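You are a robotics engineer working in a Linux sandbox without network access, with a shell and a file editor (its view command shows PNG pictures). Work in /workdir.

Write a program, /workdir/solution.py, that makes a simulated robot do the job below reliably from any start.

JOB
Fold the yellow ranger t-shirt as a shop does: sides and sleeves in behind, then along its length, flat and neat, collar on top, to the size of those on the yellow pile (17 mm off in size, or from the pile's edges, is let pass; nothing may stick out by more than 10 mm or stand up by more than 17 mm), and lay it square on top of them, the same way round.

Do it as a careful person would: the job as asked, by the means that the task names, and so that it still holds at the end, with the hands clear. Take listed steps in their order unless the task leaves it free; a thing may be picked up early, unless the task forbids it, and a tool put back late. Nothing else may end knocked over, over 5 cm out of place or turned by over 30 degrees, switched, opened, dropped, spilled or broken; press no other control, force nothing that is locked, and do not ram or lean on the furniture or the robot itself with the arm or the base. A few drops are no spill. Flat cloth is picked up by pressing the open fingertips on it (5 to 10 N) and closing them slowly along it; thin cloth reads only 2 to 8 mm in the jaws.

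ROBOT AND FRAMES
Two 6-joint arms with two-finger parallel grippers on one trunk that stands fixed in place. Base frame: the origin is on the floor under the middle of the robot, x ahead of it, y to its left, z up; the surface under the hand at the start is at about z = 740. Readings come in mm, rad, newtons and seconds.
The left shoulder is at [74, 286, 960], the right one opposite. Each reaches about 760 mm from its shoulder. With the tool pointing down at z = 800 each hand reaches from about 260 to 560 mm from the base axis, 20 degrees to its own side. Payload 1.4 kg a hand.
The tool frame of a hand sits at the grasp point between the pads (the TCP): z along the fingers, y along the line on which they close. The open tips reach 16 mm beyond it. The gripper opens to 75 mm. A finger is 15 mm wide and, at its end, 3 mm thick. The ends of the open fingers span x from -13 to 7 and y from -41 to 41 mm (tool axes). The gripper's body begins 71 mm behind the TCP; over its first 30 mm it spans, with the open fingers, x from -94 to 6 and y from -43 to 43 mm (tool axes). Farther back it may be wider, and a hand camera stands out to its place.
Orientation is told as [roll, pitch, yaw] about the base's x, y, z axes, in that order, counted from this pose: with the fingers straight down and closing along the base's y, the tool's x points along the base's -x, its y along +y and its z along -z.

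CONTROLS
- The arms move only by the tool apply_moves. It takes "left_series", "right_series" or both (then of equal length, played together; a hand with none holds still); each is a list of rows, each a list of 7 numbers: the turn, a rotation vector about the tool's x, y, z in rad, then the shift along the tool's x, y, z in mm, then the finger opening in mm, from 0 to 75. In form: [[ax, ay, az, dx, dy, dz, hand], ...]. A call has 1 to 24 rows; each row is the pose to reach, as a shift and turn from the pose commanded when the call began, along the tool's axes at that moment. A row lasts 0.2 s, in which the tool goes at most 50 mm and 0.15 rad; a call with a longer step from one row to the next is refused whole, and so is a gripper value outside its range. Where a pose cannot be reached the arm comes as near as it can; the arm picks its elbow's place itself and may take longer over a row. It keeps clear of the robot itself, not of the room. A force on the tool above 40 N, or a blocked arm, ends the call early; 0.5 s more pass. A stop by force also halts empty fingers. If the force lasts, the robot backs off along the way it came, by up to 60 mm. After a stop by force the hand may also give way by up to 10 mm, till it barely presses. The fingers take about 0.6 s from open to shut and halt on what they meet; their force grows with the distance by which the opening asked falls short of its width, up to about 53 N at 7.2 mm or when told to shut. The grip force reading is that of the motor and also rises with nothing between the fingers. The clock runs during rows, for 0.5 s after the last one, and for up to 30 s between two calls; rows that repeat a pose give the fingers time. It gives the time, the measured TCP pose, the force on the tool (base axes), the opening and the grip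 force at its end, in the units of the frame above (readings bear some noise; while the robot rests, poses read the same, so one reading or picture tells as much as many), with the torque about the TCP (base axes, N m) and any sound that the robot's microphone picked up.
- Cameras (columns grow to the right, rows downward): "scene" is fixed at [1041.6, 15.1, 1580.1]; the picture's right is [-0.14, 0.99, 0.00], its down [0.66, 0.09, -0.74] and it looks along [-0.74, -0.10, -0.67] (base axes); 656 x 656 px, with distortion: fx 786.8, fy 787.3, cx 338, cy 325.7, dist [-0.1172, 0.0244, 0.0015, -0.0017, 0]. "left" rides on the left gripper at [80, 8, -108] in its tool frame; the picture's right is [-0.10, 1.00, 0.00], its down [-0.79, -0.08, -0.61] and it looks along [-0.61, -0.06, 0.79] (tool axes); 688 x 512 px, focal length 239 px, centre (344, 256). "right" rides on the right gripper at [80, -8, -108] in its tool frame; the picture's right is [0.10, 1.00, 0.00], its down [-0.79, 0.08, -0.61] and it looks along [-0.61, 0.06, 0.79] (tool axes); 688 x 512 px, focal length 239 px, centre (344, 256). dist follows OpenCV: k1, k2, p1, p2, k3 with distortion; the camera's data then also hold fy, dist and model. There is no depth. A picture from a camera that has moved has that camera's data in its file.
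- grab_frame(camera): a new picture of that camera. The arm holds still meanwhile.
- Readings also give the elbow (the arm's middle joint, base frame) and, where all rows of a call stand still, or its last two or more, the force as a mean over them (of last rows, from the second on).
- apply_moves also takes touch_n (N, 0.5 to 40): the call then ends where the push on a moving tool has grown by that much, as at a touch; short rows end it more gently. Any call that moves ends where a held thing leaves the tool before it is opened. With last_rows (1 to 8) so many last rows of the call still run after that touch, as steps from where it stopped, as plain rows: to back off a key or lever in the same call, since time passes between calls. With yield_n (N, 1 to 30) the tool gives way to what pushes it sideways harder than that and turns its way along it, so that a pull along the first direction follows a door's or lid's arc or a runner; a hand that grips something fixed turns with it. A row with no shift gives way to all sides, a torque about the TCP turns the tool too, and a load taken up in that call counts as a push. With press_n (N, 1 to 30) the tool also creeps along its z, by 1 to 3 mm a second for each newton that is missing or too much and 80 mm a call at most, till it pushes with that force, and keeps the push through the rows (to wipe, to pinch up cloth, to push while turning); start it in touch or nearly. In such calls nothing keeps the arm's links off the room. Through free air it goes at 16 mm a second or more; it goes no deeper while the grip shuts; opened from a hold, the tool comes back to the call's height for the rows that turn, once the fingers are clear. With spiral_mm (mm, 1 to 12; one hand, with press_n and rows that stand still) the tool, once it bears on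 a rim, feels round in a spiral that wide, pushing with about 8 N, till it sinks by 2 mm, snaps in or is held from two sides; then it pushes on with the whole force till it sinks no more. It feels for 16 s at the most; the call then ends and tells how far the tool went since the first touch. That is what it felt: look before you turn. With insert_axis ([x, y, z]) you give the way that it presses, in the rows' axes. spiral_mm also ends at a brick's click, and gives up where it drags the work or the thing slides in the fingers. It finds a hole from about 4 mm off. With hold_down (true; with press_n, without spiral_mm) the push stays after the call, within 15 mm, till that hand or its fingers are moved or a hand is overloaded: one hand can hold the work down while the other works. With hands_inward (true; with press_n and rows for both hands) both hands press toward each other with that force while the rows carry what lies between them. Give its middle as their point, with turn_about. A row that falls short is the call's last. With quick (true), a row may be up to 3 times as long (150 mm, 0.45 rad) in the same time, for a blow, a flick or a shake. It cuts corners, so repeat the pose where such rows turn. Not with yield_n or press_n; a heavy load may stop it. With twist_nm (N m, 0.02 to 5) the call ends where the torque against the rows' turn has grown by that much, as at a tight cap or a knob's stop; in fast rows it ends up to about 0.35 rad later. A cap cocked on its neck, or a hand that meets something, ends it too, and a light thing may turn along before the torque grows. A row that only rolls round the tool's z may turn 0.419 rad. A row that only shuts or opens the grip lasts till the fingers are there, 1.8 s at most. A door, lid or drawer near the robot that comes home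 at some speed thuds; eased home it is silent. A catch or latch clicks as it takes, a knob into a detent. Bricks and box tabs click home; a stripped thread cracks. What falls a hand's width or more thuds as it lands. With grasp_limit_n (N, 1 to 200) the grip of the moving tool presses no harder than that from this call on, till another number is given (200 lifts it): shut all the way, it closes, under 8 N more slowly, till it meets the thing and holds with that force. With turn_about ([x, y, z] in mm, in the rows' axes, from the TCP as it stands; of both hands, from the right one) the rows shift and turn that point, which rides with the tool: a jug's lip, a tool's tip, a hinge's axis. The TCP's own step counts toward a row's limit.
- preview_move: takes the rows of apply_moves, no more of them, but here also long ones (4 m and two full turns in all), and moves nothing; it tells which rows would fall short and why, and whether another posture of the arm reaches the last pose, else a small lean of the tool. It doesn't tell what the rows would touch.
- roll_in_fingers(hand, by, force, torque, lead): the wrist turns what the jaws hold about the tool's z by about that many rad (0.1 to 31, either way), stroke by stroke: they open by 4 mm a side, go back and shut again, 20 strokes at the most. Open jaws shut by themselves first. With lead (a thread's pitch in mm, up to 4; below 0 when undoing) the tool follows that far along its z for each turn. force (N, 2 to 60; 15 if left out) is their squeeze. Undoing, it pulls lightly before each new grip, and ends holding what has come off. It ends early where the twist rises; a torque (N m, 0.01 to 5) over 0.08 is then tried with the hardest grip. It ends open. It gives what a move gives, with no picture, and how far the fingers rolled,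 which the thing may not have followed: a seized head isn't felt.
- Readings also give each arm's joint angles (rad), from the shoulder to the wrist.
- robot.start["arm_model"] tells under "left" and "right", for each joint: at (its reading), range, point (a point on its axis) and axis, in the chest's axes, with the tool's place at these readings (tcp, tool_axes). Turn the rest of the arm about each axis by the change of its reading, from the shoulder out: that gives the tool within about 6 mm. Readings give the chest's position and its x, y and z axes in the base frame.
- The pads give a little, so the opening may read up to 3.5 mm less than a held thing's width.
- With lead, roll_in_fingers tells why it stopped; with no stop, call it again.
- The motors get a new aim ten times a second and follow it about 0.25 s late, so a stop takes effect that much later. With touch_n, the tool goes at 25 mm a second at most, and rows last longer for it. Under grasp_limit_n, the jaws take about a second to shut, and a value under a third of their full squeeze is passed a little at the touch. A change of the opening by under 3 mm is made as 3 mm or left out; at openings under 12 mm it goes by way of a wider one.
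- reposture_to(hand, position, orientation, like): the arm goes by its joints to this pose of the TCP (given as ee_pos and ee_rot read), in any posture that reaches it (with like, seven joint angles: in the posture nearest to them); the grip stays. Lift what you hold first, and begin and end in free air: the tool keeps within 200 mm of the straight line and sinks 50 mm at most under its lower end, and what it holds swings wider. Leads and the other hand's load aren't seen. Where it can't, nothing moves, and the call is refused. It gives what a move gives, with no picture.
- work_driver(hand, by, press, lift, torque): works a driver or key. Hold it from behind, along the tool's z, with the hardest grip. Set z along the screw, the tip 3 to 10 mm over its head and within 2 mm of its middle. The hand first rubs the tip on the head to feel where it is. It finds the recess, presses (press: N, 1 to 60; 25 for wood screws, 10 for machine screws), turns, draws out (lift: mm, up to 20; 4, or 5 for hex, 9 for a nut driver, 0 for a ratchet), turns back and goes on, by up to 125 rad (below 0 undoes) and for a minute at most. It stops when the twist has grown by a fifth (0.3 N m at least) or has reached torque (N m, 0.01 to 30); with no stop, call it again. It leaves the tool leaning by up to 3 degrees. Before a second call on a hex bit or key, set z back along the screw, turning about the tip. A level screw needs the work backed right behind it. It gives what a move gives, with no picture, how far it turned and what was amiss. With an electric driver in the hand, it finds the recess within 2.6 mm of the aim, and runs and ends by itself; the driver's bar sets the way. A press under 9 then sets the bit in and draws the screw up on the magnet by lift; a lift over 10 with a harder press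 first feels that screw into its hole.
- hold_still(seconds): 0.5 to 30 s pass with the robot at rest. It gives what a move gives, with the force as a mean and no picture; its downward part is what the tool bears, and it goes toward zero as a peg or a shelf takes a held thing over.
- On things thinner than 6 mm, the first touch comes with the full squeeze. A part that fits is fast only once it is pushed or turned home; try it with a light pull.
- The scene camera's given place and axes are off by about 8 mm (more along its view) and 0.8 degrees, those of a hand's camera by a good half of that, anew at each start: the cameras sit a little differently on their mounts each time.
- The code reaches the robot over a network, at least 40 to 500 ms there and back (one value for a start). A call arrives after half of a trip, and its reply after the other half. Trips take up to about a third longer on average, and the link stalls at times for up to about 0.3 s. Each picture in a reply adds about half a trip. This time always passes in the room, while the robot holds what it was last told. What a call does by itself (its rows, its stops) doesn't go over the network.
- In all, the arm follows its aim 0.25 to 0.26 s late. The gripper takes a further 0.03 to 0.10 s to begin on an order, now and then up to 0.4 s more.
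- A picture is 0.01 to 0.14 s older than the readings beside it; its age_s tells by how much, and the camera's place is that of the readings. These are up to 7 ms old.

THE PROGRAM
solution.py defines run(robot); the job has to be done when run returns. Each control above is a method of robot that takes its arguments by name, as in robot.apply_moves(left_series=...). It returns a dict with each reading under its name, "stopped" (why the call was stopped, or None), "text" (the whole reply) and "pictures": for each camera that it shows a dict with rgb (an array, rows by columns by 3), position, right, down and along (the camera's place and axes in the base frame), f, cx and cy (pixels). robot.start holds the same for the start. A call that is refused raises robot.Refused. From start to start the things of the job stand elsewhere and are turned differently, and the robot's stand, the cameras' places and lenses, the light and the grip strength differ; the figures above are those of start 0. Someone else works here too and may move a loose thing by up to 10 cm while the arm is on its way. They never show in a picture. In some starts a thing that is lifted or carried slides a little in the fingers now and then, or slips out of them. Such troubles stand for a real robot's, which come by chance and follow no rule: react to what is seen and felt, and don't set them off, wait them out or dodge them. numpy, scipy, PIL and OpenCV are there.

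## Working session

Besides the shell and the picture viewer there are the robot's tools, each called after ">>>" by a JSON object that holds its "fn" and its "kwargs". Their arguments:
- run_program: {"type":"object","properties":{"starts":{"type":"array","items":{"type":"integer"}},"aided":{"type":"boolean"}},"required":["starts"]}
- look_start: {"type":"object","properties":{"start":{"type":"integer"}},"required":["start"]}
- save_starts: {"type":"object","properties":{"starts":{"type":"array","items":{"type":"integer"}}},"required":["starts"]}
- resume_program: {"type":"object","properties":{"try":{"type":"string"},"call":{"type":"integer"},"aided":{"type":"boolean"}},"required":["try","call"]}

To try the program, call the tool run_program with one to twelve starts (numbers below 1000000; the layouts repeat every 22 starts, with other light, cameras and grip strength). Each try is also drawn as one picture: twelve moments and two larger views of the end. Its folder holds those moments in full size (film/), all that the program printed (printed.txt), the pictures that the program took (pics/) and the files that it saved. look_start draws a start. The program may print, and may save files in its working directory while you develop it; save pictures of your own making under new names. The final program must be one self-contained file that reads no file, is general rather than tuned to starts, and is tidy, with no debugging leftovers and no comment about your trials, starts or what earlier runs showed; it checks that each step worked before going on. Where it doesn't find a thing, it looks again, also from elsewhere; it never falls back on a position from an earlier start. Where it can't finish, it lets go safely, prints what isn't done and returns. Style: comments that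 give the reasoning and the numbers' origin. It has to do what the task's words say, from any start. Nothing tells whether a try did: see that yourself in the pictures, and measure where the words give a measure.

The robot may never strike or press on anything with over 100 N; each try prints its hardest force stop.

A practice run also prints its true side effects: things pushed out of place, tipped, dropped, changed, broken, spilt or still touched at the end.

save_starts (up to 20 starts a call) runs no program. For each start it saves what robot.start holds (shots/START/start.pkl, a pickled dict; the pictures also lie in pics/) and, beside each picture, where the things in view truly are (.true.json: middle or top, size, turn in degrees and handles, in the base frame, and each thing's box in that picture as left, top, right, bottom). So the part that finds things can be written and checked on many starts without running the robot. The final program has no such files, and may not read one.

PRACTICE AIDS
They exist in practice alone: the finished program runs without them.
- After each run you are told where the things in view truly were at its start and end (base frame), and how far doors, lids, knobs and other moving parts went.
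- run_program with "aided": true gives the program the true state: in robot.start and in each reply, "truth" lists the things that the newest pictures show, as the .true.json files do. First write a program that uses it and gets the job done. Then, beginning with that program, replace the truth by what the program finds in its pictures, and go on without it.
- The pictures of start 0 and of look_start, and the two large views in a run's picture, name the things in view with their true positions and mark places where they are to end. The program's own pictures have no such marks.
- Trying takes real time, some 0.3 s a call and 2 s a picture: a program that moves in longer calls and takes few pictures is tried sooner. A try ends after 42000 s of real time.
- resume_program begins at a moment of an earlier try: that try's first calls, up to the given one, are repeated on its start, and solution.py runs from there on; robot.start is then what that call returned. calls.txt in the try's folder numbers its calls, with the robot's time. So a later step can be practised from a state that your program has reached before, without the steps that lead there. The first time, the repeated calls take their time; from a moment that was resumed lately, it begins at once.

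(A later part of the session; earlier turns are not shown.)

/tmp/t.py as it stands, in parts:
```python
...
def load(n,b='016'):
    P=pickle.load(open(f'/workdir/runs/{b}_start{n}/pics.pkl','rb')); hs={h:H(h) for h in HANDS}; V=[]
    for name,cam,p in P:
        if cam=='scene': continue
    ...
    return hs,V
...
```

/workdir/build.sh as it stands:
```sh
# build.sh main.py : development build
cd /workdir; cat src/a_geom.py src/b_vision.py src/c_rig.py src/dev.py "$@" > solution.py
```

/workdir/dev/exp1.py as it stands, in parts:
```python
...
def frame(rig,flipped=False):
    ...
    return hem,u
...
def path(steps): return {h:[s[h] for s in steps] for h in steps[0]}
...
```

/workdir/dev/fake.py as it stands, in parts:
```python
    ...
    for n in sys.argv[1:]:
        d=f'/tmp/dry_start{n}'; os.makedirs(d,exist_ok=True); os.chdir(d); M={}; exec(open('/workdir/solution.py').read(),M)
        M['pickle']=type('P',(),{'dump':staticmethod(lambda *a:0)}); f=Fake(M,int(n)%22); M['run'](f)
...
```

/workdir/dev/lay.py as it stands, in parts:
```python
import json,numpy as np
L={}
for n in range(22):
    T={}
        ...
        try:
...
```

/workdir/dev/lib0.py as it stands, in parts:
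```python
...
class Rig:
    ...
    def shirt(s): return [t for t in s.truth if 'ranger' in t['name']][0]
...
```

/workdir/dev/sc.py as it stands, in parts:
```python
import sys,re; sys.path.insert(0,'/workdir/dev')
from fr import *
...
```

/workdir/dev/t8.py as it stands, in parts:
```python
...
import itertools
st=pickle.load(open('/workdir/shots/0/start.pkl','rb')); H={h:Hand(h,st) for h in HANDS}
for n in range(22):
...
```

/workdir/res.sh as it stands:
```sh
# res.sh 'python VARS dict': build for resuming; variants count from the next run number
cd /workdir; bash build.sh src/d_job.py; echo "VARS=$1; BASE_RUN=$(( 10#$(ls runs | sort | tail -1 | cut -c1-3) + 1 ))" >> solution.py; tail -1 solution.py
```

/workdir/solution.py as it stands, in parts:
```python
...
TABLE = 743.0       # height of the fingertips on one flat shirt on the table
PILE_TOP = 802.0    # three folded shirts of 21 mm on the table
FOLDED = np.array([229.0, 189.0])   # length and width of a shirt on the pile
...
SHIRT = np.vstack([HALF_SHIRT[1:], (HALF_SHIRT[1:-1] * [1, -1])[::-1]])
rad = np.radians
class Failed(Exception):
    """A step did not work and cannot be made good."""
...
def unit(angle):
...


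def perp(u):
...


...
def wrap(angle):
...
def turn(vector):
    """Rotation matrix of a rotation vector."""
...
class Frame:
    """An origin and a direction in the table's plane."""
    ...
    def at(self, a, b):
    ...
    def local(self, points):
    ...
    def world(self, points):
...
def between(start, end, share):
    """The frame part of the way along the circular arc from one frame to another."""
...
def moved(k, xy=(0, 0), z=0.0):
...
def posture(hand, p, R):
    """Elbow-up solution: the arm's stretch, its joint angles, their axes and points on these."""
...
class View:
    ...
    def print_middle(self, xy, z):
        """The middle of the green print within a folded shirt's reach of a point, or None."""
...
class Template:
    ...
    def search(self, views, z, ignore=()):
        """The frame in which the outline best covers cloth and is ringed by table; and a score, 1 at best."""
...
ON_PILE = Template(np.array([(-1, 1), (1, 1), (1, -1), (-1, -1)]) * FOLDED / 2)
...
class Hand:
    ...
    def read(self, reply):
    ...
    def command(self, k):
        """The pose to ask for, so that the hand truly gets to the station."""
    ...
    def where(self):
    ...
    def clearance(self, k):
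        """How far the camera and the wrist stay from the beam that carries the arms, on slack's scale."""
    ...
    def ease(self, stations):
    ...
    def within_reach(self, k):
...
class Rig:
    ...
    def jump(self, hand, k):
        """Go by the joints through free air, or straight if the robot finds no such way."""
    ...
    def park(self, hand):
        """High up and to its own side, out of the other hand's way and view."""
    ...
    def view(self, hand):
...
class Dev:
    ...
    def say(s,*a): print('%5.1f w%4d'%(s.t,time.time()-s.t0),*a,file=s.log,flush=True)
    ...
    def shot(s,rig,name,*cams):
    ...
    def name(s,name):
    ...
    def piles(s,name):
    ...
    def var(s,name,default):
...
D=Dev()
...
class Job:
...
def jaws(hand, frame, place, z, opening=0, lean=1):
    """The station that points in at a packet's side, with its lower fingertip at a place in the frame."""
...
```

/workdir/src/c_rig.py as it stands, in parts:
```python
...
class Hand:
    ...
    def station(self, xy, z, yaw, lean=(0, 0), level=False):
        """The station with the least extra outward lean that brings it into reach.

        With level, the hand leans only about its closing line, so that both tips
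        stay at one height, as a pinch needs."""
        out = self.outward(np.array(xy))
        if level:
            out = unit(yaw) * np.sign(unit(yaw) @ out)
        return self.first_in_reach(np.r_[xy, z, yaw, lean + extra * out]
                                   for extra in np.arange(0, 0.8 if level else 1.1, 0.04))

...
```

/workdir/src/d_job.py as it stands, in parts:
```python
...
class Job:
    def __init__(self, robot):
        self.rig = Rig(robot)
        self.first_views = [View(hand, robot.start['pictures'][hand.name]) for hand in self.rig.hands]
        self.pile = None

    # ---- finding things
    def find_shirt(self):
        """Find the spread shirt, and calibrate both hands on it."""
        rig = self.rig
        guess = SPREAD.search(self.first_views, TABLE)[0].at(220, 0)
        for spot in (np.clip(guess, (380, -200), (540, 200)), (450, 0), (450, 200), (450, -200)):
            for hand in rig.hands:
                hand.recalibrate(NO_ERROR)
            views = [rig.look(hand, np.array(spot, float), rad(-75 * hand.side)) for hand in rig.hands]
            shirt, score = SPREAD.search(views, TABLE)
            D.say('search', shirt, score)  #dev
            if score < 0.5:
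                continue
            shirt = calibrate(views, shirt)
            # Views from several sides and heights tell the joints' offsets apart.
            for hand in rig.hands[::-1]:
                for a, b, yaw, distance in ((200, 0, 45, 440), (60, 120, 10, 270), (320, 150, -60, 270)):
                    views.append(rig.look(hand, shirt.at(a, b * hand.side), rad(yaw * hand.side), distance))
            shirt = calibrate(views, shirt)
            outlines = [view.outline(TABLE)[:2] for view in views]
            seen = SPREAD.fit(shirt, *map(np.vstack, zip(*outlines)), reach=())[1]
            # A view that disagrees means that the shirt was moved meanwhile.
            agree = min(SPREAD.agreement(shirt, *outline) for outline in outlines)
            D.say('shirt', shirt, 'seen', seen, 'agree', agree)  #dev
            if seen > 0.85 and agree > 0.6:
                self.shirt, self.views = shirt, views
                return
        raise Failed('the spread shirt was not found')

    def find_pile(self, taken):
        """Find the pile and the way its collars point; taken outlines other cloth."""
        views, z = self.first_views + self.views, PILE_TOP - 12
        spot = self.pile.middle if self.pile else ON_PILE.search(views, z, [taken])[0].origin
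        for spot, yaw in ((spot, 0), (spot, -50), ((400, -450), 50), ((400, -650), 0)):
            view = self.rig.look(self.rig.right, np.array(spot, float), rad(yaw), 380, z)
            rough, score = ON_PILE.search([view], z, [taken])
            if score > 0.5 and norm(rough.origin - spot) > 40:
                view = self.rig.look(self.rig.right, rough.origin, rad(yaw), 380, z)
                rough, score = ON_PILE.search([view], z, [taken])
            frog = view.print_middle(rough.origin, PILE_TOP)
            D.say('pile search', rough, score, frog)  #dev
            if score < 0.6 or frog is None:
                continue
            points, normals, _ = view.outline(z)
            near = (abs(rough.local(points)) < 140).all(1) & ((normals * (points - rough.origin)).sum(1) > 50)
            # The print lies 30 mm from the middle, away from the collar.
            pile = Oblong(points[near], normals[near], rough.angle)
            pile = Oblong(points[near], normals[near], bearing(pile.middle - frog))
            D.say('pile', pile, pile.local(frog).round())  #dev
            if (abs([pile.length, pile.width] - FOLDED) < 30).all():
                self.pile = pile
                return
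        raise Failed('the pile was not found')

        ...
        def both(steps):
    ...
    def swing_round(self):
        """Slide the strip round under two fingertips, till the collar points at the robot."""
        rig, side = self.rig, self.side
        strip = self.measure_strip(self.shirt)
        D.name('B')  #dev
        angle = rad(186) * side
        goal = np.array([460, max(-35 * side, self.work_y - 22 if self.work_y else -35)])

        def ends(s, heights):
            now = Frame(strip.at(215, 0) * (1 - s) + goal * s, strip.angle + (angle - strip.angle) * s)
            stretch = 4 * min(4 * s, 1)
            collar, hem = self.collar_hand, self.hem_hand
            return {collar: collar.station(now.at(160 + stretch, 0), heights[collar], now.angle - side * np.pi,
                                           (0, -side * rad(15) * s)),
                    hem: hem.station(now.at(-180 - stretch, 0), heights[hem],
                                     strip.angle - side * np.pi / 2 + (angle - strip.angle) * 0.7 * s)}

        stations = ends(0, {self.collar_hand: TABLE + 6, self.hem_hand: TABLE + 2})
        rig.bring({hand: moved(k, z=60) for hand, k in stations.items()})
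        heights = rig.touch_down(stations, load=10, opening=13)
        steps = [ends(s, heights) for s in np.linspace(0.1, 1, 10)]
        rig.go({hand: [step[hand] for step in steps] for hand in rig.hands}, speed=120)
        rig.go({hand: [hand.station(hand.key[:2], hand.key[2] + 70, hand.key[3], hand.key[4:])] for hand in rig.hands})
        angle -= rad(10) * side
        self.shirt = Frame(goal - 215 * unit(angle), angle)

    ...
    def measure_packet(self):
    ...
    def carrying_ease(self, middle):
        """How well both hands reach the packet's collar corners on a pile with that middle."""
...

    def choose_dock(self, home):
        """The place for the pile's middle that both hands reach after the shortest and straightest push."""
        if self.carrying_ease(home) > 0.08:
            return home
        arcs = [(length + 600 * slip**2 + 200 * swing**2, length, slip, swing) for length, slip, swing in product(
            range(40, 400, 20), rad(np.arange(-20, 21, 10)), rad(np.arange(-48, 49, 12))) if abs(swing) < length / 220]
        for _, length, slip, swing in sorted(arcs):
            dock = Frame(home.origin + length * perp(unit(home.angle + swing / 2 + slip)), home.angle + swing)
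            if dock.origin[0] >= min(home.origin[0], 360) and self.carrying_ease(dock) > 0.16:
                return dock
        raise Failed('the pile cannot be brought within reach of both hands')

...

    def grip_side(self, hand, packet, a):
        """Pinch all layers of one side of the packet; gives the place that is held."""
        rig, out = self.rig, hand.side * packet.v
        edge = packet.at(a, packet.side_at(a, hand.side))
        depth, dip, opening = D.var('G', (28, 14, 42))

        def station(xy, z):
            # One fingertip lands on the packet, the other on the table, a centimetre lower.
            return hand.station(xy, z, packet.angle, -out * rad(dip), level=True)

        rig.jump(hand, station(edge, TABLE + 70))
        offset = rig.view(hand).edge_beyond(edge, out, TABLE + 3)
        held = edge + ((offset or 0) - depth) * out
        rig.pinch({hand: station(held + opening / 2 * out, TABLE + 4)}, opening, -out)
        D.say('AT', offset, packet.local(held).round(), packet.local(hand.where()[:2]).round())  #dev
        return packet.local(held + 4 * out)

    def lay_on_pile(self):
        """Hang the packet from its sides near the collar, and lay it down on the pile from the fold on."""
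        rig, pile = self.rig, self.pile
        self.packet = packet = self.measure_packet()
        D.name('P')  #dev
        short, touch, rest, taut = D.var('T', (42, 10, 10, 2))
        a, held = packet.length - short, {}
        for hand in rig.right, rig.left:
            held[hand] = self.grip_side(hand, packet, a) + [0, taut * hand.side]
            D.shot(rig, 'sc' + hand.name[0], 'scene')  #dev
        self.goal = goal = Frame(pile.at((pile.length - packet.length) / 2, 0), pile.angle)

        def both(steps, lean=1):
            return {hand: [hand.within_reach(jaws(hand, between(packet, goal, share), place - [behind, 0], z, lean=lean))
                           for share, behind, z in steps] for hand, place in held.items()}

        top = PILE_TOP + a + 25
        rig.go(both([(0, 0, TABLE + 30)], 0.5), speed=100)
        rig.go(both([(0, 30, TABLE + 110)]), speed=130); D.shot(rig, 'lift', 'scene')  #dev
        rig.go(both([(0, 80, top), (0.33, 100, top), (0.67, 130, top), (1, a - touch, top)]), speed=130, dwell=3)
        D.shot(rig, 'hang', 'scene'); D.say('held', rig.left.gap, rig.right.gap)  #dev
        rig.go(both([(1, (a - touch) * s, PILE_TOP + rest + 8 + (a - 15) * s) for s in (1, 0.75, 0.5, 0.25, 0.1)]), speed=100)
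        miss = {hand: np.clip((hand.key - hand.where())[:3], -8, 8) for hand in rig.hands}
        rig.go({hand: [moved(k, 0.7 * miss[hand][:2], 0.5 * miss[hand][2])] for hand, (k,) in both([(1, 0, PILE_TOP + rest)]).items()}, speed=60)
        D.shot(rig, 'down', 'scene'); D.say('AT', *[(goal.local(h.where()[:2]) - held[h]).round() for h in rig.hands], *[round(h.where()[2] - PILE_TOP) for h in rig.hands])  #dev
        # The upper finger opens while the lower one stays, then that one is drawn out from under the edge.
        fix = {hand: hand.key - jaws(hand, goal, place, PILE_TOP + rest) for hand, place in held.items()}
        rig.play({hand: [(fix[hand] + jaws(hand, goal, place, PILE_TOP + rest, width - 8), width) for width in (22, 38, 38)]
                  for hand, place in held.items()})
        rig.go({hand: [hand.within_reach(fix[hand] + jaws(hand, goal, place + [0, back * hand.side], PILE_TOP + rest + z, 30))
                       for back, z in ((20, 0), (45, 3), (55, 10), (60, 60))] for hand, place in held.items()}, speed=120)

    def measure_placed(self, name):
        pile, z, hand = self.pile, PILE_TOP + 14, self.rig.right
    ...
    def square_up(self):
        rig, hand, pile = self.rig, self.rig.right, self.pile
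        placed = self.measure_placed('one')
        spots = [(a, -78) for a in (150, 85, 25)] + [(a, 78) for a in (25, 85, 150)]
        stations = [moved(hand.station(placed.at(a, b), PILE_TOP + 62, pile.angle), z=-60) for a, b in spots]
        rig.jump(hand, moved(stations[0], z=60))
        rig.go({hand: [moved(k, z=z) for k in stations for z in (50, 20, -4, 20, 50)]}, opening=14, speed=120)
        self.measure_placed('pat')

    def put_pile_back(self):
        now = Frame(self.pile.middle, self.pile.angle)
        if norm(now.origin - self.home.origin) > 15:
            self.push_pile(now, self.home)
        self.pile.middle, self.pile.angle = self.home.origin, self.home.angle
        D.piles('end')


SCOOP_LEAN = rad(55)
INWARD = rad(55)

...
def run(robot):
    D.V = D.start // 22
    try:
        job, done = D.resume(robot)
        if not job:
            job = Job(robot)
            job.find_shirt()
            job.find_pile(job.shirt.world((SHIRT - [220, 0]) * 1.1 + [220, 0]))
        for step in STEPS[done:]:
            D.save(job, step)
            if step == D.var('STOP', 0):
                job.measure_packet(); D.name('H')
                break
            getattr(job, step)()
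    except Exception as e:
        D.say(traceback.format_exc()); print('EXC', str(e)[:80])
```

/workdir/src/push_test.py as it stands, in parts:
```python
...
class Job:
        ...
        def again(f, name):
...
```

```bash
cd /workdir && python - <<'E'
s=open('src/d_job.py').read()
def rep(a,b,n=1):
    global s
    assert s.count(a)>=1,a
    s=s.replace(a,b)
rep("goal = np.array([460, max(-35 * side, self.work_y - 22 if self.work_y else -35)])","goal = np.array([460, max(38 + 7 * side, self.work_y - 22)])")
i=s.index("    def choose_dock(self"); j=s.index("    def grip_side")
s=s[:i]+'''    def choose_dock(self, home, left_limit):
        """The place for the pile's middle that both hands reach after the shortest and straightest push."""
        if self.carrying_ease(home) > 0.08:
            return home
        arcs = [(length + 1200 * slip**2 + 200 * swing**2, length, slip, swing) for length, slip, swing in product(
            range(40, 400, 20), rad(np.arange(-20, 21, 5)), rad(np.arange(-48, 49, 8))) if abs(swing) < length / 220]
        for _, length, slip, swing in sorted(arcs):
            dock = Frame(home.origin + length * perp(unit(home.angle + swing / 2 + slip)), home.angle + swing)
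            if dock.origin[0] >= min(home.origin[0], 345) and dock.origin[1] < left_limit and self.carrying_ease(dock) > 0.14:
                return dock
        raise Failed('the pile cannot be brought within reach of both hands')

    def push_pile(self, end):
        """Push the pile's middle sideways toward a frame, with both open fingers low on its side, and find it again."""
        rig, hand, start = self.rig, self.rig.right, Frame(self.pile.middle, self.pile.angle)
        swing = wrap(end.angle - start.angle)
        along, across = Frame(start.origin, start.angle + swing / 2).local(end.origin)
        face = -np.sign(across)
        # The fingers straddle the line on which the table's friction acts; it has a lever of some 80 mm against turning.
        a = np.clip((80**2 * swing + face * FOLDED[1] / 2 * along) / across - 8, -50, 35)

        def beside(way, share, gap=0, z=0):
            now, over = between(start, end, share), 0
            for _ in range(3):
                k = np.r_[now.at(a, face * (FOLDED[1] / 2 - 2 + gap + over)), TABLE + 3 + face + z,
                          now.angle + face * way[0], -face * now.v * way[1]]
                if face < 0:
                    k = hand.within_reach(k)
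                # A hand that has to lean over a far pile meets its top edge first.
                over = 55 * max(0, face * k[4:] @ now.v)
            return moved(k, z=25 * abs(k[4:] @ now.u))

        def reached(way):
            return list(takewhile(lambda share: hand.ease([beside(way, share)]) > -0.02, np.linspace(0, 1, 9)))

        # The fingers' straight edges face the pile as far as the wrist can turn. Their other
        # edges sweep out to the hand's body, so with those the hand leans well back.
        way = (np.pi / 2, 0)
        if face > 0 and max(reached(way), default=0) < min(1, 45 / abs(across)):
            way = (-np.pi / 2, rad(40))
        shares = reached(way)
        if len(shares) < 2:
            raise Failed("the pile's side is out of reach")
        D.say('PUSH', start, end, 'a', round(a), 'way', np.degrees(way), 'to', shares[-1], 'lean', np.degrees(beside(way, 0, 28)[4:]).round())  #dev
        rig.jump(hand, hand.within_reach(beside(way, 0, 28, 100)))
        rig.go({hand: [beside(way, 0, 28, 10)]}, opening=75, speed=100)
        rig.go({hand: [beside(way, 0, 28), beside(way, 0, 5)]}, speed=60)
        # The joints' friction leaves the tips up to a centimetre off in height, and the lowest shirt is only 21 mm thick.
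        rise = 0.6 * np.clip((hand.key - hand.where())[2], -8, 8)
        rig.go({hand: [beside(way, share, 0, rise) for share in shares[1:]]}, speed=80)
        rig.go({hand: [beside(way, shares[-1], 30, 8), hand.within_reach(beside(way, shares[-1], 35, 110))]})
        self.find_pile(between(start, end, shares[-1]).origin)
        D.piles('pushed')  #dev

    def bring_pile_near(self):
        """Where both hands cannot reach over the pile, push it nearer for the time being."""
        self.packet = self.measure_packet()
        D.name('H')  #dev
        self.taken = self.packet.world(np.array([(-20, 120), (240, 120), (240, -120), (-20, -120)]))
        self.find_pile(self.pile.middle)
        self.home = home = Frame(self.pile.middle, self.pile.angle)
        # The right hand needs 80 mm between the two to get low beside the packet.
        dock = self.choose_dock(home, self.packet.middle[1] - 270)
        D.say('DOCK', home, dock)  #dev
        if dock is not home:
            self.push_pile(dock)

'''+s[j:]
rep('''    def find_pile(self, taken):
        """Find the pile and the way its collars point; taken outlines other cloth."""
        views, z = self.first_views + self.views, PILE_TOP - 12
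        spot = self.pile.middle if self.pile else ON_PILE.search(views, z, [taken])[0].origin
''','''    def find_pile(self, spot=None):
        """Find the pile, at first near a spot, and the way its collars point."""
        taken, z = self.taken, self.pile_top - 12
        if spot is None:
            spot = ON_PILE.search(self.first_views + self.views, z, [taken])[0].origin
''')
rep("frog = view.print_middle(rough.origin, PILE_TOP)","frog = view.print_middle(rough.origin, self.pile_top)")
rep("""                self.shirt, self.views = shirt, views
""","""                self.shirt, self.views = shirt, views
                self.taken = shirt.world((SHIRT - [220, 0]) * 1.1 + [220, 0])
""")
rep("""        self.pile = None
""","""        self.pile, self.pile_top = None, PILE_TOP
""")
rep("job.find_pile(job.shirt.world((SHIRT - [220, 0]) * 1.1 + [220, 0]))","job.find_pile()")
rep("""        if not job:
""","""        if job: job.pile_top = getattr(job, 'pile_top', PILE_TOP)
        else:
""")
rep("""        rig, pile = self.rig, self.pile
        self.packet = packet = self.measure_packet()
        D.name('P')  #dev
""","""        rig, pile, packet = self.rig, self.pile, self.packet
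        rig.park(rig.left)
""")
rep("short, touch, rest, taut = D.var('T', (42, 10, 10, 2))","short, touch, rest, taut, ahead = D.var('T', (42, 10, 10, 3, 12))")
rep("Frame(pile.at((pile.length - packet.length) / 2, 0), pile.angle)","Frame(pile.at((pile.length - packet.length) / 2 + ahead, 0), pile.angle)")
rep("""for back, z in ((20, 0), (45, 3), (55, 10), (60, 60))] for hand, place in held.items()}, speed=120)
""","""for back, z in ((20, 0), (45, 3), (55, 10), (60, 60))] for hand, place in held.items()}, speed=120)
        self.pile_top += 21
""")
rep("""            D.shot(rig, 'sc' + hand.name[0], 'scene')  #dev
""","")
rep("""        rig.go(both([(0, 30, TABLE + 110)]), speed=130); D.shot(rig, 'lift', 'scene')  #dev
        rig.go(both([(0, 80, top),""","""        rig.go(both([(0, 30, TABLE + 110)]), speed=130); D.shot(rig, 'lift', 'scene')  #dev
        rig.go(both([(0, 80, top),""")
i=s.index("    def put_pile_back"); j=s.index("SCOOP_LEAN = rad")
s=s[:i]+'''    def put_pile_back(self):
        """Push the pile home again, in as many goes as the wrist needs."""
        for _ in range(4):
            if self.pile.local(self.home.origin)[1] > -15:
                break
            self.push_pile(self.home)
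        self.measure_placed('end'); D.piles('end')  #dev


'''+s[j:]
rep("        rig.jump(hand, moved(stations[0], z=60))\n        rig.go({hand: [moved(k, z=z) for k in stations for z in (50, 20, -4, 20, 50)]}, opening=14, speed=120)\n        self.measure_placed('pat')","        rig.jump(hand, moved(stations[0], z=60))\n        rig.go({hand: [moved(k, z=z) for k in stations for z in (50, 20, -4, 20, 50)]}, opening=14, speed=120)\n        self.measure_placed('pat')  #dev")
open('src/d_job.py','w').write(s)
E
cat > dev/plan.py <<'E'
import sys,os,pickle; sys.path.insert(0,'/workdir/dev'); from lay import L; import numpy as np,time
os.makedirs('/tmp/dry_start0',exist_ok=True); os.chdir('/tmp/dry_start0'); M={}; exec(open('/workdir/solution.py').read(),M); L[9]=(0,0,np.array([500.,-496]),-.384,0)
class R: start=pickle.load(open('/workdir/shots/0/start.pkl','rb'))
job=M['Job'](R); D=M['D']; D.V=0; F=M['Frame']; rig=job.rig
D.say=lambda *a:print('[%s %s %s]'%(a[4],int(a[6][1]),a[8]) if a[0]=='PUSH' else a if a[0] not in('AT',) else '',end=' '); D.shot=lambda *a:0; D.name=D.shot
def go(w,**k):
    for h,p in w.items():
        e=h.ease(p); h.key=p[-1]
        if e<-0.01: print('ease',h.name[0],sys._getframe(1).f_lineno,round(e,2),end=' ')
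rig.go=go; rig.jump=lambda h,k:go({h:[k]}); M['Hand'].where=lambda s:s.key; rig.play=lambda *a,**k:1
def pile(f,l=212):
    p=M['Oblong'].__new__(M['Oblong']); F.__init__(p,f.at(-l/2,0),f.angle); p.length=l; p.width=189; p.middle=f.origin; p.points=p.normals=np.zeros((0,2)); return p
def fp(spot):
    l=sys._getframe(1).f_locals; job.pile=pile(M['between'](l['start'],l['end'],l['shares'][-1]))
job.find_pile=fp; job.measure_placed=lambda n:0; job.grip_side=lambda h,p,a:np.array([a,70.*h.side])
for n,(_,_,pc,pt,_) in L.items():
    home=job.home=F(np.array(pc)-[8,7],pt+.02); job.pile=pile(home); t=time.time(); dock=job.choose_dock(home,-240); print(n,home,dock,round(time.time()-t,1),end=' ')
    if dock is not home: job.push_pile(dock)
    job.packet=pile(F((450,45),0)); job.lay_on_pile(); job.put_pile_back(); print()
E
bash res.sh "{}"; python dev/plan.py
```

```text
VARS={}; BASE_RUN=37
0 (346,-595 -28.9) (384,-318 3.1) 1.7 [13 0 1.0] ('held', 75.1, 75.1)  [-3 0 1.0] 
1 (355,-494 30.1) (347,-354 6.1) 0.0 [-50 0 1.0] ('held', 75.1, 75.1)  [-3 0 0.5] [-2 40 1.0] 
2 (339,-495 -23.9) (358,-336 0.1) 0.5 [17 0 1.0] ('held', 75.1, 75.1)  [1 0 1.0] 
3 (434,-314 19.1) (424,-275 11.1) 0.0 [-30 0 1.0] ('held', 75.1, 75.1)  [-30 0 1.0] 
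4 (290,-419 -0.9) (296,-359 -0.9) 0.0 [-16 0 1.0] ease r 1176 -0.12 ('held', 75.1, 75.1) ease r 1178 -0.03  [0 0 1.0] 
5 (323,-515 16.1) (328,-355 0.1) 0.1 [-36 0 1.0] ('held', 75.1, 75.1)  [-3 0 0.75] [-3 40 1.0] 
6 (372,-449 -21.9) (382,-329 2.1) 0.3 [23 0 1.0] ('held', 75.1, 75.1)  [6 0 1.0] 
7 (404,-491 -10.9) (413,-311 5.1) 0.5 [2 0 1.0] ('held', 75.1, 75.1)  [2 0 1.0] 
8 (344,-477 6.1) (351,-337 -1.9) 0.1 [-23 0 1.0] ('held', 75.1, 75.1)  [-6 0 1.0] 
9 (492,-503 -20.9) (464,-244 3.1) 1.8 [28 0 1.0] ('held', 75.1, 75.1)  [-23 0 1.0] 
10 (384,-480 -13.9) (389,-340 10.1) 0.4 [11 0 1.0] ('held', 75.1, 75.1)  [11 0 1.0] 
11 (368,-352 -9.9) (372,-312 -1.9) 0.0 [14 0 1.0] ('held', 75.1, 75.1)  [14 0 1.0] 
12 (433,-374 -3.9) (433,-294 4.1) 0.1 [3 0 1.0] ('held', 75.1, 75.1)  [3 0 1.0] 
13 (442,-392 0.1) (435,-292 8.1) 0.1 [1 0 1.0] ('held', 75.1, 75.1)  [1 0 1.0] 
14 (392,-293 7.1) (392,-293 7.1) 0.0 ('held', 75.1, 75.1)  
15 (381,-625 20.1) (346,-347 4.1) 0.6 [-23 0 1.0] ('held', 75.1, 75.1)  [-6 0 0.5] ease r 1124 -0.02 [-6 40 1.0] 
16 (393,-426 -4.9) (386,-326 3.1) 0.1 [9 0 1.0] ('held', 75.1, 75.1)  [-7 0 1.0] 
17 (412,-487 14.1) (384,-330 6.1) 0.3 [-14 0 1.0] ('held', 75.1, 75.1)  [-14 0 0.875] [-14 40 1.0] 
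18 (335,-409 12.1) (337,-349 4.1) 0.0 [-40 0 1.0] ('held', 75.1, 75.1)  [-6 0 1.0] 
19 (492,-498 -30.9) (454,-261 9.1) 2.5 [35 0 1.0] ('held', 75.1, 75.1)  [-23 0 1.0] 
20 (486,-559 -11.9) (454,-261 4.1) 1.8 [15 0 1.0] ('held', 75.1, 75.1)  [-19 0 1.0] 
21 (354,-342 -7.9) (359,-302 -7.9) 0.0 [-8 0 1.0] ('held', 75.1, 75.1)  [-8 0 1.0] 
```

```bash
cd /workdir && cat > /tmp/t.py <<'E'
import sys,os,pickle; import numpy as np
os.chdir('/tmp/dry_start0'); M={}; exec(open('/workdir/solution.py').read(),M); globals().update({k:v for k,v in M.items() if k[0]!='_'})
class R: start=pickle.load(open('/workdir/shots/0/start.pkl','rb'))
job=Job(R)
for dock in (Frame((296,-359),0),Frame((335,-355),0)):
  nose=Frame(dock.at(-95,0),dock.angle)
  for h in job.rig.hands:
    for a,z in ((10,1000),(50,935),(90,897)):
      out=[]
      for lean in (1,.75,.5,.25):
        k=jaws(h,nose,(a,70*h.side),z,lean=lean); st,q,_,_=posture(h.name,*h.command(k)); v=[(502-st)/200,q[1]+1.4,2.95-q[2],1.48-abs(q[3]),1.98-abs(q[5]),h.clearance(k)]
        out.append('%s %.2f'%('s2346c'[int(np.argmin(v))],min(v)))
      print(dock,h.name,a,z,out)
E
python /tmp/t.py
```

```text
(296,-359 0.0) left 10 1000 ['s 0.29', 's 0.01', 's -0.29', 's -0.57']
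(296,-359 0.0) left 50 935 ['s 0.38', 's 0.10', 's -0.19', 's -0.49']
(296,-359 0.0) left 90 897 ['c 0.24', 's 0.11', 's -0.19', 's -0.49']
(296,-359 0.0) right 10 1000 ['4 -0.38', '4 -0.23', '4 -0.11', '4 -0.03']
(296,-359 0.0) right 50 935 ['4 -0.05', '4 0.10', '4 0.21', '4 0.26']
(296,-359 0.0) right 90 897 ['4 0.16', '4 0.31', '4 0.39', '4 0.43']
(335,-355 0.0) left 10 1000 ['s 0.27', 's -0.02', 's -0.32', 's -0.61']
(335,-355 0.0) left 50 935 ['s 0.34', 's 0.06', 's -0.24', 's -0.54']
(335,-355 0.0) left 90 897 ['c 0.28', 's 0.05', 's -0.25', 's -0.56']
(335,-355 0.0) right 10 1000 ['4 -0.30', '4 -0.15', '4 -0.05', '4 0.01']
(335,-355 0.0) right 50 935 ['4 0.03', '4 0.18', '4 0.25', '4 0.28']
(335,-355 0.0) right 90 897 ['4 0.25', '4 0.37', '4 0.42', '4 0.42']
```

```bash
cd /workdir && python - <<'E'
s=open('src/c_rig.py').read()
a='''        """The station with the least extra outward lean that brings it into reach.
'''
assert a in s
s=s.replace(a,'''        """The station with the least extra lean, outward or inward, that brings it into reach.
''')
a="for extra in np.arange(0, 0.8 if level else 1.1, 0.04))"
assert a in s
s=s.replace(a,"for extra in sorted(np.arange(-0.6, 0.8 if level else 1.1, 0.04), key=abs))")
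open('src/c_rig.py','w').write(s)
s=open('src/d_job.py').read()
def rep(a,b):
    global s
    assert s.count(a)==1,a
    s=s.replace(a,b)
rep("top = PILE_TOP + a + 25","top = PILE_TOP + a + 18")
rep("(0.67, 130, top), (1, a - touch, top)]), speed=130, dwell=3)","(0.67, 115, top), (1, a - 45, top)]), speed=130, dwell=2)")
rep("for s in (1, 0.75, 0.5, 0.25, 0.1)]","for s in (0.88, 0.7, 0.5, 0.25, 0.1)]")
open('src/d_job.py','w').write(s)
E
bash res.sh "{}"; python dev/plan.py | grep ease; sed -i 's/job.find_pile(job.shirt.*)/job.find_pile()/' dev/fake.py; tail -25 dev/fake.py | cut -c1-220; python -c "print([22*(205+i)+l for i,l in enumerate((0,1,2,4,5,7,9,13,15,19,20,21))])"
```

```text
VARS={}; BASE_RUN=37
15 (381,-625 20.1) (346,-347 4.1) 0.5 [-23 0 1.0] ('held', 75.1, 75.1)  [-6 0 0.5] ease r 1124 -0.02 [-6 40 1.0] 
        M=s.M; F=M['Frame']
        if camera=='scene': return {'pictures':{'scene':s.start['pictures']['scene']}}
        st=inspect.stack(); names=[f.function for f in st]; job=[f.frame.f_locals['self'] for f in st if type(f.frame.f_locals.get('self')).__name__=='Job'][0]
        p,R=s.P[camera]; c=p+R@s.mount[camera][0]; A=R@s.mount[camera][1]
        v,u=np.mgrid[:512:2,:688:2]; ray=np.stack([(u-344)/239,(v-256)/239,np.ones(u.shape)],-1)@A.T; im=np.full((256,344,3),(150,140,130),np.uint8)
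        def draw(poly,z,col):
            xy=c[:2]+ray[...,:2]*((z-c[2])/np.minimum(ray[...,2],-1e-3))[...,None]; m=np.zeros((2400,2400),np.uint8); cv2.fillPoly(m,[np.round(poly+1200).astype(np.int32)],1)
            im[cv2.remap(m,(xy[...,0]+1200).astype(np.float32),(xy[...,1]+1200).astype(np.float32),cv2.INTER_NEAREST)>0]=col
        box=lambda a0,a1,w:np.array([(a0,w),(a1,w),(a1,-w),(a0,-w)],float); Y=(170,130,40); S=M['SHIRT']; placed=getattr(job,'placed',False)
        if 'fold_second_side' in names: sh=job.shirt.world(np.c_[S[:,0],np.maximum(S[:,1]*job.side,-96)*job.side])
        elif 'fold_in_half' in names and 'view' in names and s.r['left_finger_gap']<6: sh=job.shirt.world(box(112,332,94))
        elif 'swing_round' in names or 'fold_in_half' in names: sh=job.shirt.world(box(0,432,94))
        elif 'square_up' in names or 'trim' in names: sh=None; placed=True
        elif 'lay_on_pile' in names or 'measure_packet' in names: sh=job.shirt.world(box(0,215,94))
        else: sh=F(s.lay[0],s.lay[1]).world(S)
        if not placed: draw(sh,743,Y)
        pile=F(s.lay[2],s.lay[3]) if s.lay[2] is not None else F((512,-476),0)
        for z in (750,765,780,792): draw(pile.world(box(-113,102,90)),z,Y)
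        draw(pile.world(box(-60,0,40)),802,(50,110,45))
        return {'pictures':{camera:dict(rgb=cv2.resize(im,(688,512)),position=c,right=A[:,0],down=A[:,1],along=A[:,2],f=239.,cx=344.5,cy=256.5)}}
if __name__=='__main__':
    for n in sys.argv[1:]:
        d=f'/tmp/dry_start{n}'; os.makedirs(d,exist_ok=True); os.chdir(d); M={}; exec(open('/workdir/solution.py').read(),M)
        M['pickle']=type('P',(),{'dump':staticmethod(lambda *a:0)}); f=Fake(M,int(n)%22); M['run'](f)
        print('--',n,'t',round(f.r['t']),[l.strip()[:3]+l.strip()[11:].replace('PATH slack','') for l in open('log.txt') if 'PATH' in l or 'UNR' in l or 'OPT' in l or 'WAY' in l or 'LOOKOUT' in l])
[4510, 4533, 4556, 4580, 4603, 4627, 4651, 4677, 4701, 4727, 4750, 4773]
```

```bash
cd /workdir && python - <<'E'
s=open('dev/fake.py').read()
s=s.replace("""        for z in (750,765,780,792)""","""        if 'push_pile' in names: l=st[names.index('push_pile')].frame.f_locals; s.pile=M['between'](l['start'],l['end'],l['shares'][-1])
        pile=getattr(s,'pile',pile)
        for z in (750,765,780,792)""")
s=s.replace("elif 'square_up' in names or 'trim' in names:","elif job.pile_top>810:").replace("elif 'lay_on_pile' in names or 'measure_packet' in names:","elif 'lay_on_pile' in names or 'bring_pile_near' in names:")
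s=s.replace("or 'OPT' in l or 'WAY' in l or 'LOOKOUT' in l]","or 'Error' in l or 'Failed' in l]")
open('dev/fake.py','w').write(s)
E
(python dev/fake.py 0 1 4 & python dev/fake.py 15 20 21; wait) 2>&1 | cut -c1-400
```

```text
-- 15 t 212 []
-- 20 t 203 []
-- 21 t 179 []
-- 0 t 202 []
-- 1 t 209 []
-- 4 t 198 ['170  r -0.07 4 [ 220. -292. 1032.] [ 73.  16. -16.]', '185  r -0.07 4 [ 220. -292. 1032.] [ 73.  16. -16.]']
```

>>> {"fn": "run_program", "kwargs": {"starts": [4510,4533,4556,4580,4603,4627,4651,4677,4701,4727,4750,4773], "aided": true}}

```text
start 4510: the program ran to its end; ended at 207 s after 155 calls; force stops 0; side effects: none; picture: runs/037_start4510/film.png
truly, at the start (base frame, mm): yellow ranger t-shirt middle [431.0, -85.0, 742.0], its own corners (two of the hem, then the upper outer ends) [[186.0, 62.0, 742.0], [214.0, -270.0, 742.0], [566.0, -327.0, 743.0], [524.0, 176.0, 743.0]], the middle of its top edge [633.0, -68.0, 742.0], 100% lying open; folded yellow t-shirt middle [354.0, -588.0, 792.0], turned -120.0 degrees; folded yellow t-shirt middle [359.0, -590.0, 771.0], turned -119.0 degrees; folded yellow t-shirt middle [356.0, -583.0, 750.0], turned -122.0 degrees
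truly, at the end (base frame, mm): yellow ranger t-shirt middle [330.0, -584.0, 815.0], its own corners (two of the hem, then the upper outer ends) [[416.0, -618.0, 807.0], [351.0, -654.0, 810.0], [298.0, -674.0, 802.0], [360.0, -605.0, 807.0]], the middle of its top edge [439.0, -634.0, 804.0], 29% lying open; folded yellow t-shirt middle [344.0, -581.0, 792.0], turned -122.0 degrees; folded yellow t-shirt middle [350.0, -582.0, 771.0], turned -121.0 degrees; folded yellow t-shirt middle [346.0, -576.0, 750.0], turned -120.0 degrees

start 4533: the program ran to its end; ended at 225 s after 155 calls; force stops 0; side effects: none; picture: runs/037_start4533/film.png
truly, at the start (base frame, mm): yellow ranger t-shirt middle [494.0, -44.0, 742.0], its own corners (two of the hem, then the upper outer ends) [[234.0, 72.0, 742.0], [301.0, -254.0, 742.0], [657.0, -268.0, 743.0], [555.0, 226.0, 743.0]], the middle of its top edge [693.0, -3.0, 742.0], 100% lying open; folded yellow t-shirt middle [363.0, -487.0, 792.0], turned -61.0 degrees; folded yellow t-shirt middle [372.0, -488.0, 771.0], turned -60.0 degrees; folded yellow t-shirt middle [365.0, -487.0, 750.0], turned -62.0 degrees
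truly, at the end (base frame, mm): yellow ranger t-shirt middle [334.0, -425.0, 813.0], its own corners (two of the hem, then the upper outer ends) [[389.0, -349.0, 805.0], [326.0, -350.0, 770.0], [339.0, -496.0, 803.0], [323.0, -382.0, 808.0]], the middle of its top edge [454.0, -382.0, 804.0], 31% lying open; folded yellow t-shirt middle [358.0, -446.0, 792.0], turned -72.0 degrees; folded yellow t-shirt middle [366.0, -437.0, 771.0], turned -70.0 degrees; folded yellow t-shirt middle [359.0, -436.0, 750.0], turned -72.0 degrees
EXC the pile was not found

start 4556: the program ran to its end; ended at 222 s after 148 calls; force stops 0; side effects: none; picture: runs/037_start4556/film.png
truly, at the start (base frame, mm): yellow ranger t-shirt middle [412.0, -39.0, 742.0], its own corners (two of the hem, then the upper outer ends) [[198.0, 150.0, 742.0], [165.0, -182.0, 742.0], [501.0, -301.0, 743.0], [551.0, 201.0, 743.0]], the middle of its top edge [614.0, -59.0, 742.0], 100% lying open; folded yellow t-shirt middle [347.0, -488.0, 792.0], turned -115.0 degrees; folded yellow t-shirt middle [354.0, -491.0, 771.0], turned -114.0 degrees; folded yellow t-shirt middle [351.0, -482.0, 750.0], turned -117.0 degrees
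truly, at the end (base frame, mm): yellow ranger t-shirt middle [333.0, -498.0, 814.0], its own corners (two of the hem, then the upper outer ends) [[427.0, -517.0, 812.0], [378.0, -563.0, 811.0], [327.0, -535.0, 807.0], [339.0, -395.0, 755.0]], the middle of its top edge [441.0, -531.0, 809.0], 31% lying open; folded yellow t-shirt middle [351.0, -498.0, 792.0], turned -114.0 degrees; folded yellow t-shirt middle [352.0, -496.0, 750.0], turned -115.0 degrees

start 4580: the program ran to its end; ended at 223 s after 148 calls; force stops 0; side effects: none; picture: runs/037_start4580/film.png
truly, at the start (base frame, mm): yellow ranger t-shirt middle [421.0, -91.0, 742.0], its own corners (two of the hem, then the upper outer ends) [[186.0, 70.0, 742.0], [193.0, -263.0, 742.0], [541.0, -341.0, 743.0], [530.0, 164.0, 743.0]], the middle of its top edge [624.0, -87.0, 742.0], 100% lying open; folded yellow t-shirt middle [298.0, -412.0, 792.0], turned -92.0 degrees; folded yellow t-shirt middle [308.0, -415.0, 771.0], turned -91.0 degrees; folded yellow t-shirt middle [302.0, -411.0, 750.0], turned -94.0 degrees
truly, at the end (base frame, mm): yellow ranger t-shirt middle [280.0, -426.0, 817.0], its own corners (two of the hem, then the upper outer ends) [[365.0, -474.0, 806.0], [329.0, -465.0, 809.0], [279.0, -445.0, 807.0], [238.0, -326.0, 779.0]], the middle of its top edge [405.0, -424.0, 804.0], 30% lying open; folded yellow t-shirt middle [296.0, -421.0, 792.0], turned -96.0 degrees; folded yellow t-shirt middle [299.0, -422.0, 750.0], turned -96.0 degrees

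start 4603: the program ran to its end; ended at 242 s after 147 calls; force stops 0; side effects: none; picture: runs/037_start4603/film.png
truly, at the start (base frame, mm): yellow ranger t-shirt middle [450.0, -26.0, 742.0], its own corners (two of the hem, then the upper outer ends) [[257.0, 183.0, 742.0], [190.0, -143.0, 742.0], [512.0, -297.0, 743.0], [613.0, 198.0, 743.0]], the middle of its top edge [649.0, -67.0, 742.0], 100% lying open; folded yellow t-shirt middle [331.0, -508.0, 792.0], turned -75.0 degrees; folded yellow t-shirt middle [342.0, -505.0, 771.0], turned -74.0 degrees; folded yellow t-shirt middle [335.0, -499.0, 750.0], turned -77.0 degrees
truly, at the end (base frame, mm): yellow ranger t-shirt middle [323.0, -452.0, 813.0], its own corners (two of the hem, then the upper outer ends) [[388.0, -411.0, 807.0], [316.0, -375.0, 749.0], [329.0, -511.0, 805.0], [336.0, -405.0, 813.0]], the middle of its top edge [439.0, -447.0, 804.0], 29% lying open; folded yellow t-shirt middle [336.0, -479.0, 792.0], turned -77.0 degrees; folded yellow t-shirt middle [338.0, -467.0, 750.0], turned -78.0 degrees

start 4627: the program ran to its end; ended at 229 s after 149 calls; force stops 0; side effects: none; picture: runs/037_start4627/film.png
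truly, at the start (base frame, mm): yellow ranger t-shirt middle [519.0, -52.0, 742.0], its own corners (two of the hem, then the upper outer ends) [[252.0, 50.0, 742.0], [338.0, -272.0, 742.0], [694.0, -266.0, 743.0], [565.0, 222.0, 743.0]], the middle of its top edge [715.0, 0.0, 742.0], 100% lying open; folded yellow t-shirt middle [412.0, -484.0, 792.0], turned -102.0 degrees; folded yellow t-shirt middle [421.0, -495.0, 771.0], turned -101.0 degrees; folded yellow t-shirt middle [416.0, -487.0, 750.0], turned -103.0 degrees
truly, at the end (base frame, mm): yellow ranger t-shirt middle [413.0, -354.0, 765.0], its own corners (two of the hem, then the upper outer ends) [[496.0, -408.0, 760.0], [478.0, -282.0, 745.0], [444.0, -303.0, 757.0], [376.0, -382.0, 780.0]], the middle of its top edge [505.0, -414.0, 758.0], 16% lying open; folded yellow t-shirt middle [415.0, -498.0, 792.0], turned -102.0 degrees; folded yellow t-shirt middle [425.0, -509.0, 771.0], turned -101.0 degrees; folded yellow t-shirt middle [420.0, -502.0, 750.0], turned -102.0 degrees

start 4651: the program ran to its end; ended at 258 s after 154 calls; force stops 0; side effects: none; picture: runs/037_start4651/film.png
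truly, at the start (base frame, mm): yellow ranger t-shirt middle [489.0, -21.0, 742.0], its own corners (two of the hem, then the upper outer ends) [[314.0, 205.0, 742.0], [220.0, -115.0, 742.0], [527.0, -295.0, 743.0], [671.0, 188.0, 743.0]], the middle of its top edge [683.0, -79.0, 742.0], 100% lying open; folded yellow t-shirt middle [500.0, -496.0, 792.0], turned -112.0 degrees; folded yellow t-shirt middle [507.0, -500.0, 771.0], turned -111.0 degrees; folded yellow t-shirt middle [503.0, -491.0, 750.0], turned -114.0 degrees
truly, at the end (base frame, mm): yellow ranger t-shirt middle [488.0, -486.0, 815.0], its own corners (two of the hem, then the upper outer ends) [[579.0, -477.0, 813.0], [559.0, -542.0, 809.0], [526.0, -467.0, 829.0], [503.0, -429.0, 811.0]], the middle of its top edge [600.0, -520.0, 804.0], 29% lying open; folded yellow t-shirt middle [497.0, -490.0, 792.0], turned -114.0 degrees; folded yellow t-shirt middle [505.0, -492.0, 771.0], turned -113.0 degrees; folded yellow t-shirt middle [499.0, -488.0, 750.0], turned -113.0 degrees

start 4677: the program ran to its end; ended at 202 s after 147 calls; force stops 0; side effects: none; picture: runs/037_start4677/film.png
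truly, at the start (base frame, mm): yellow ranger t-shirt middle [496.0, 13.0, 742.0], its own corners (two of the hem, then the upper outer ends) [[237.0, 132.0, 742.0], [301.0, -195.0, 742.0], [657.0, -213.0, 743.0], [560.0, 283.0, 743.0]], the middle of its top edge [695.0, 52.0, 742.0], 100% lying open; folded yellow t-shirt middle [450.0, -385.0, 792.0], turned -91.0 degrees; folded yellow t-shirt middle [461.0, -387.0, 771.0], turned -90.0 degrees; folded yellow t-shirt middle [454.0, -383.0, 750.0], turned -93.0 degrees
truly, at the end (base frame, mm): yellow ranger t-shirt middle [438.0, -391.0, 814.0], its own corners (two of the hem, then the upper outer ends) [[533.0, -350.0, 808.0], [523.0, -413.0, 812.0], [446.0, -454.0, 815.0], [457.0, -431.0, 825.0]], the middle of its top edge [554.0, -401.0, 804.0], 27% lying open; folded yellow t-shirt middle [447.0, -385.0, 792.0], turned -92.0 degrees; folded yellow t-shirt middle [457.0, -387.0, 771.0], turned -91.0 degrees; folded yellow t-shirt middle [451.0, -387.0, 750.0], turned -93.0 degrees

start 4701: the program ran to its end; ended at 249 s after 152 calls; force stops 0; side effects: none; picture: runs/037_start4701/film.png
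truly, at the start (base frame, mm): yellow ranger t-shirt middle [418.0, -136.0, 742.0], its own corners (two of the hem, then the upper outer ends) [[179.0, 20.0, 742.0], [194.0, -313.0, 742.0], [544.0, -383.0, 743.0], [521.0, 121.0, 743.0]], the middle of its top edge [621.0, -127.0, 742.0], 100% lying open; folded yellow t-shirt middle [389.0, -618.0, 792.0], turned -71.0 degrees; folded yellow t-shirt middle [400.0, -617.0, 771.0], turned -70.0 degrees; folded yellow t-shirt middle [393.0, -612.0, 750.0], turned -72.0 degrees
truly, at the end (base frame, mm): yellow ranger t-shirt middle [385.0, -622.0, 815.0], its own corners (two of the hem, then the upper outer ends) [[469.0, -529.0, 812.0], [485.0, -638.0, 812.0], [399.0, -574.0, 808.0], [428.0, -672.0, 817.0]], the middle of its top edge [473.0, -589.0, 813.0], 27% lying open; folded yellow t-shirt middle [407.0, -616.0, 792.0], turned -76.0 degrees; folded yellow t-shirt middle [418.0, -606.0, 771.0], turned -75.0 degrees; folded yellow t-shirt middle [410.0, -604.0, 750.0], turned -75.0 degrees
EXC the right hand cannot reach its place

start 4727: the program ran to its end; ended at 255 s after 156 calls; force stops 0; side effects: none; picture: runs/037_start4727/film.png
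truly, at the start (base frame, mm): yellow ranger t-shirt middle [541.0, -52.0, 742.0], its own corners (two of the hem, then the upper outer ends) [[324.0, 134.0, 742.0], [296.0, -198.0, 742.0], [634.0, -313.0, 743.0], [676.0, 190.0, 743.0]], the middle of its top edge [743.0, -69.0, 742.0], 100% lying open; folded yellow t-shirt middle [500.0, -491.0, 792.0], turned -122.0 degrees; folded yellow t-shirt middle [505.0, -494.0, 771.0], turned -121.0 degrees; folded yellow t-shirt middle [503.0, -487.0, 750.0], turned -123.0 degrees
truly, at the end (base frame, mm): yellow ranger t-shirt middle [491.0, -438.0, 802.0], its own corners (two of the hem, then the upper outer ends) [[516.0, -305.0, 752.0], [543.0, -346.0, 753.0], [482.0, -480.0, 807.0], [547.0, -396.0, 793.0]], the middle of its top edge [588.0, -553.0, 804.0], 34% lying open; folded yellow t-shirt middle [502.0, -489.0, 792.0], turned -122.0 degrees; folded yellow t-shirt middle [507.0, -490.0, 771.0], turned -122.0 degrees; folded yellow t-shirt middle [503.0, -488.0, 750.0], turned -122.0 degrees
EXC the pile was not found

start 4750: the program ran to its end; ended at 219 s after 173 calls; force stops 0; side effects: none; picture: runs/037_start4750/film.png
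truly, at the start (base frame, mm): yellow ranger t-shirt middle [492.0, -115.0, 742.0], its own corners (two of the hem, then the upper outer ends) [[210.0, -67.0, 742.0], [356.0, -366.0, 742.0], [705.0, -292.0, 743.0], [485.0, 162.0, 743.0]], the middle of its top edge [674.0, -27.0, 742.0], 100% lying open; folded yellow t-shirt middle [494.0, -552.0, 792.0], turned -103.0 degrees; folded yellow t-shirt middle [503.0, -563.0, 771.0], turned -102.0 degrees; folded yellow t-shirt middle [498.0, -554.0, 750.0], turned -105.0 degrees
truly, at the end (base frame, mm): yellow ranger t-shirt middle [487.0, -561.0, 813.0], its own corners (two of the hem, then the upper outer ends) [[464.0, -488.0, 804.0], [533.0, -604.0, 806.0], [504.0, -568.0, 816.0], [485.0, -516.0, 815.0]], the middle of its top edge [612.0, -578.0, 804.0], 33% lying open; folded yellow t-shirt middle [499.0, -559.0, 792.0], turned -101.0 degrees; folded yellow t-shirt middle [509.0, -566.0, 771.0], turned -99.0 degrees; folded yellow t-shirt middle [504.0, -561.0, 750.0], turned -101.0 degrees
EXC the pile was not found

start 4773: the program ran to its end; ended at 216 s after 156 calls; force stops 0; side effects: none; picture: runs/037_start4773/film.png
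truly, at the start (base frame, mm): yellow ranger t-shirt middle [414.0, 74.0, 742.0], its own corners (two of the hem, then the upper outer ends) [[174.0, 228.0, 742.0], [192.0, -104.0, 742.0], [542.0, -172.0, 743.0], [515.0, 332.0, 743.0]], the middle of its top edge [617.0, 85.0, 742.0], 100% lying open; folded yellow t-shirt middle [362.0, -335.0, 792.0], turned -99.0 degrees; folded yellow t-shirt middle [371.0, -344.0, 771.0], turned -98.0 degrees; folded yellow t-shirt middle [366.0, -340.0, 750.0], turned -100.0 degrees
truly, at the end (base frame, mm): yellow ranger t-shirt middle [364.0, -315.0, 814.0], its own corners (two of the hem, then the upper outer ends) [[433.0, -302.0, 806.0], [366.0, -219.0, 753.0], [382.0, -393.0, 803.0], [357.0, -334.0, 816.0]], the middle of its top edge [484.0, -341.0, 804.0], 28% lying open; folded yellow t-shirt middle [368.0, -347.0, 792.0], turned -94.0 degrees; folded yellow t-shirt middle [378.0, -351.0, 771.0], turned -93.0 degrees; folded yellow t-shirt middle [372.0, -351.0, 750.0], turned -95.0 degrees
EXC the pile was not found
```

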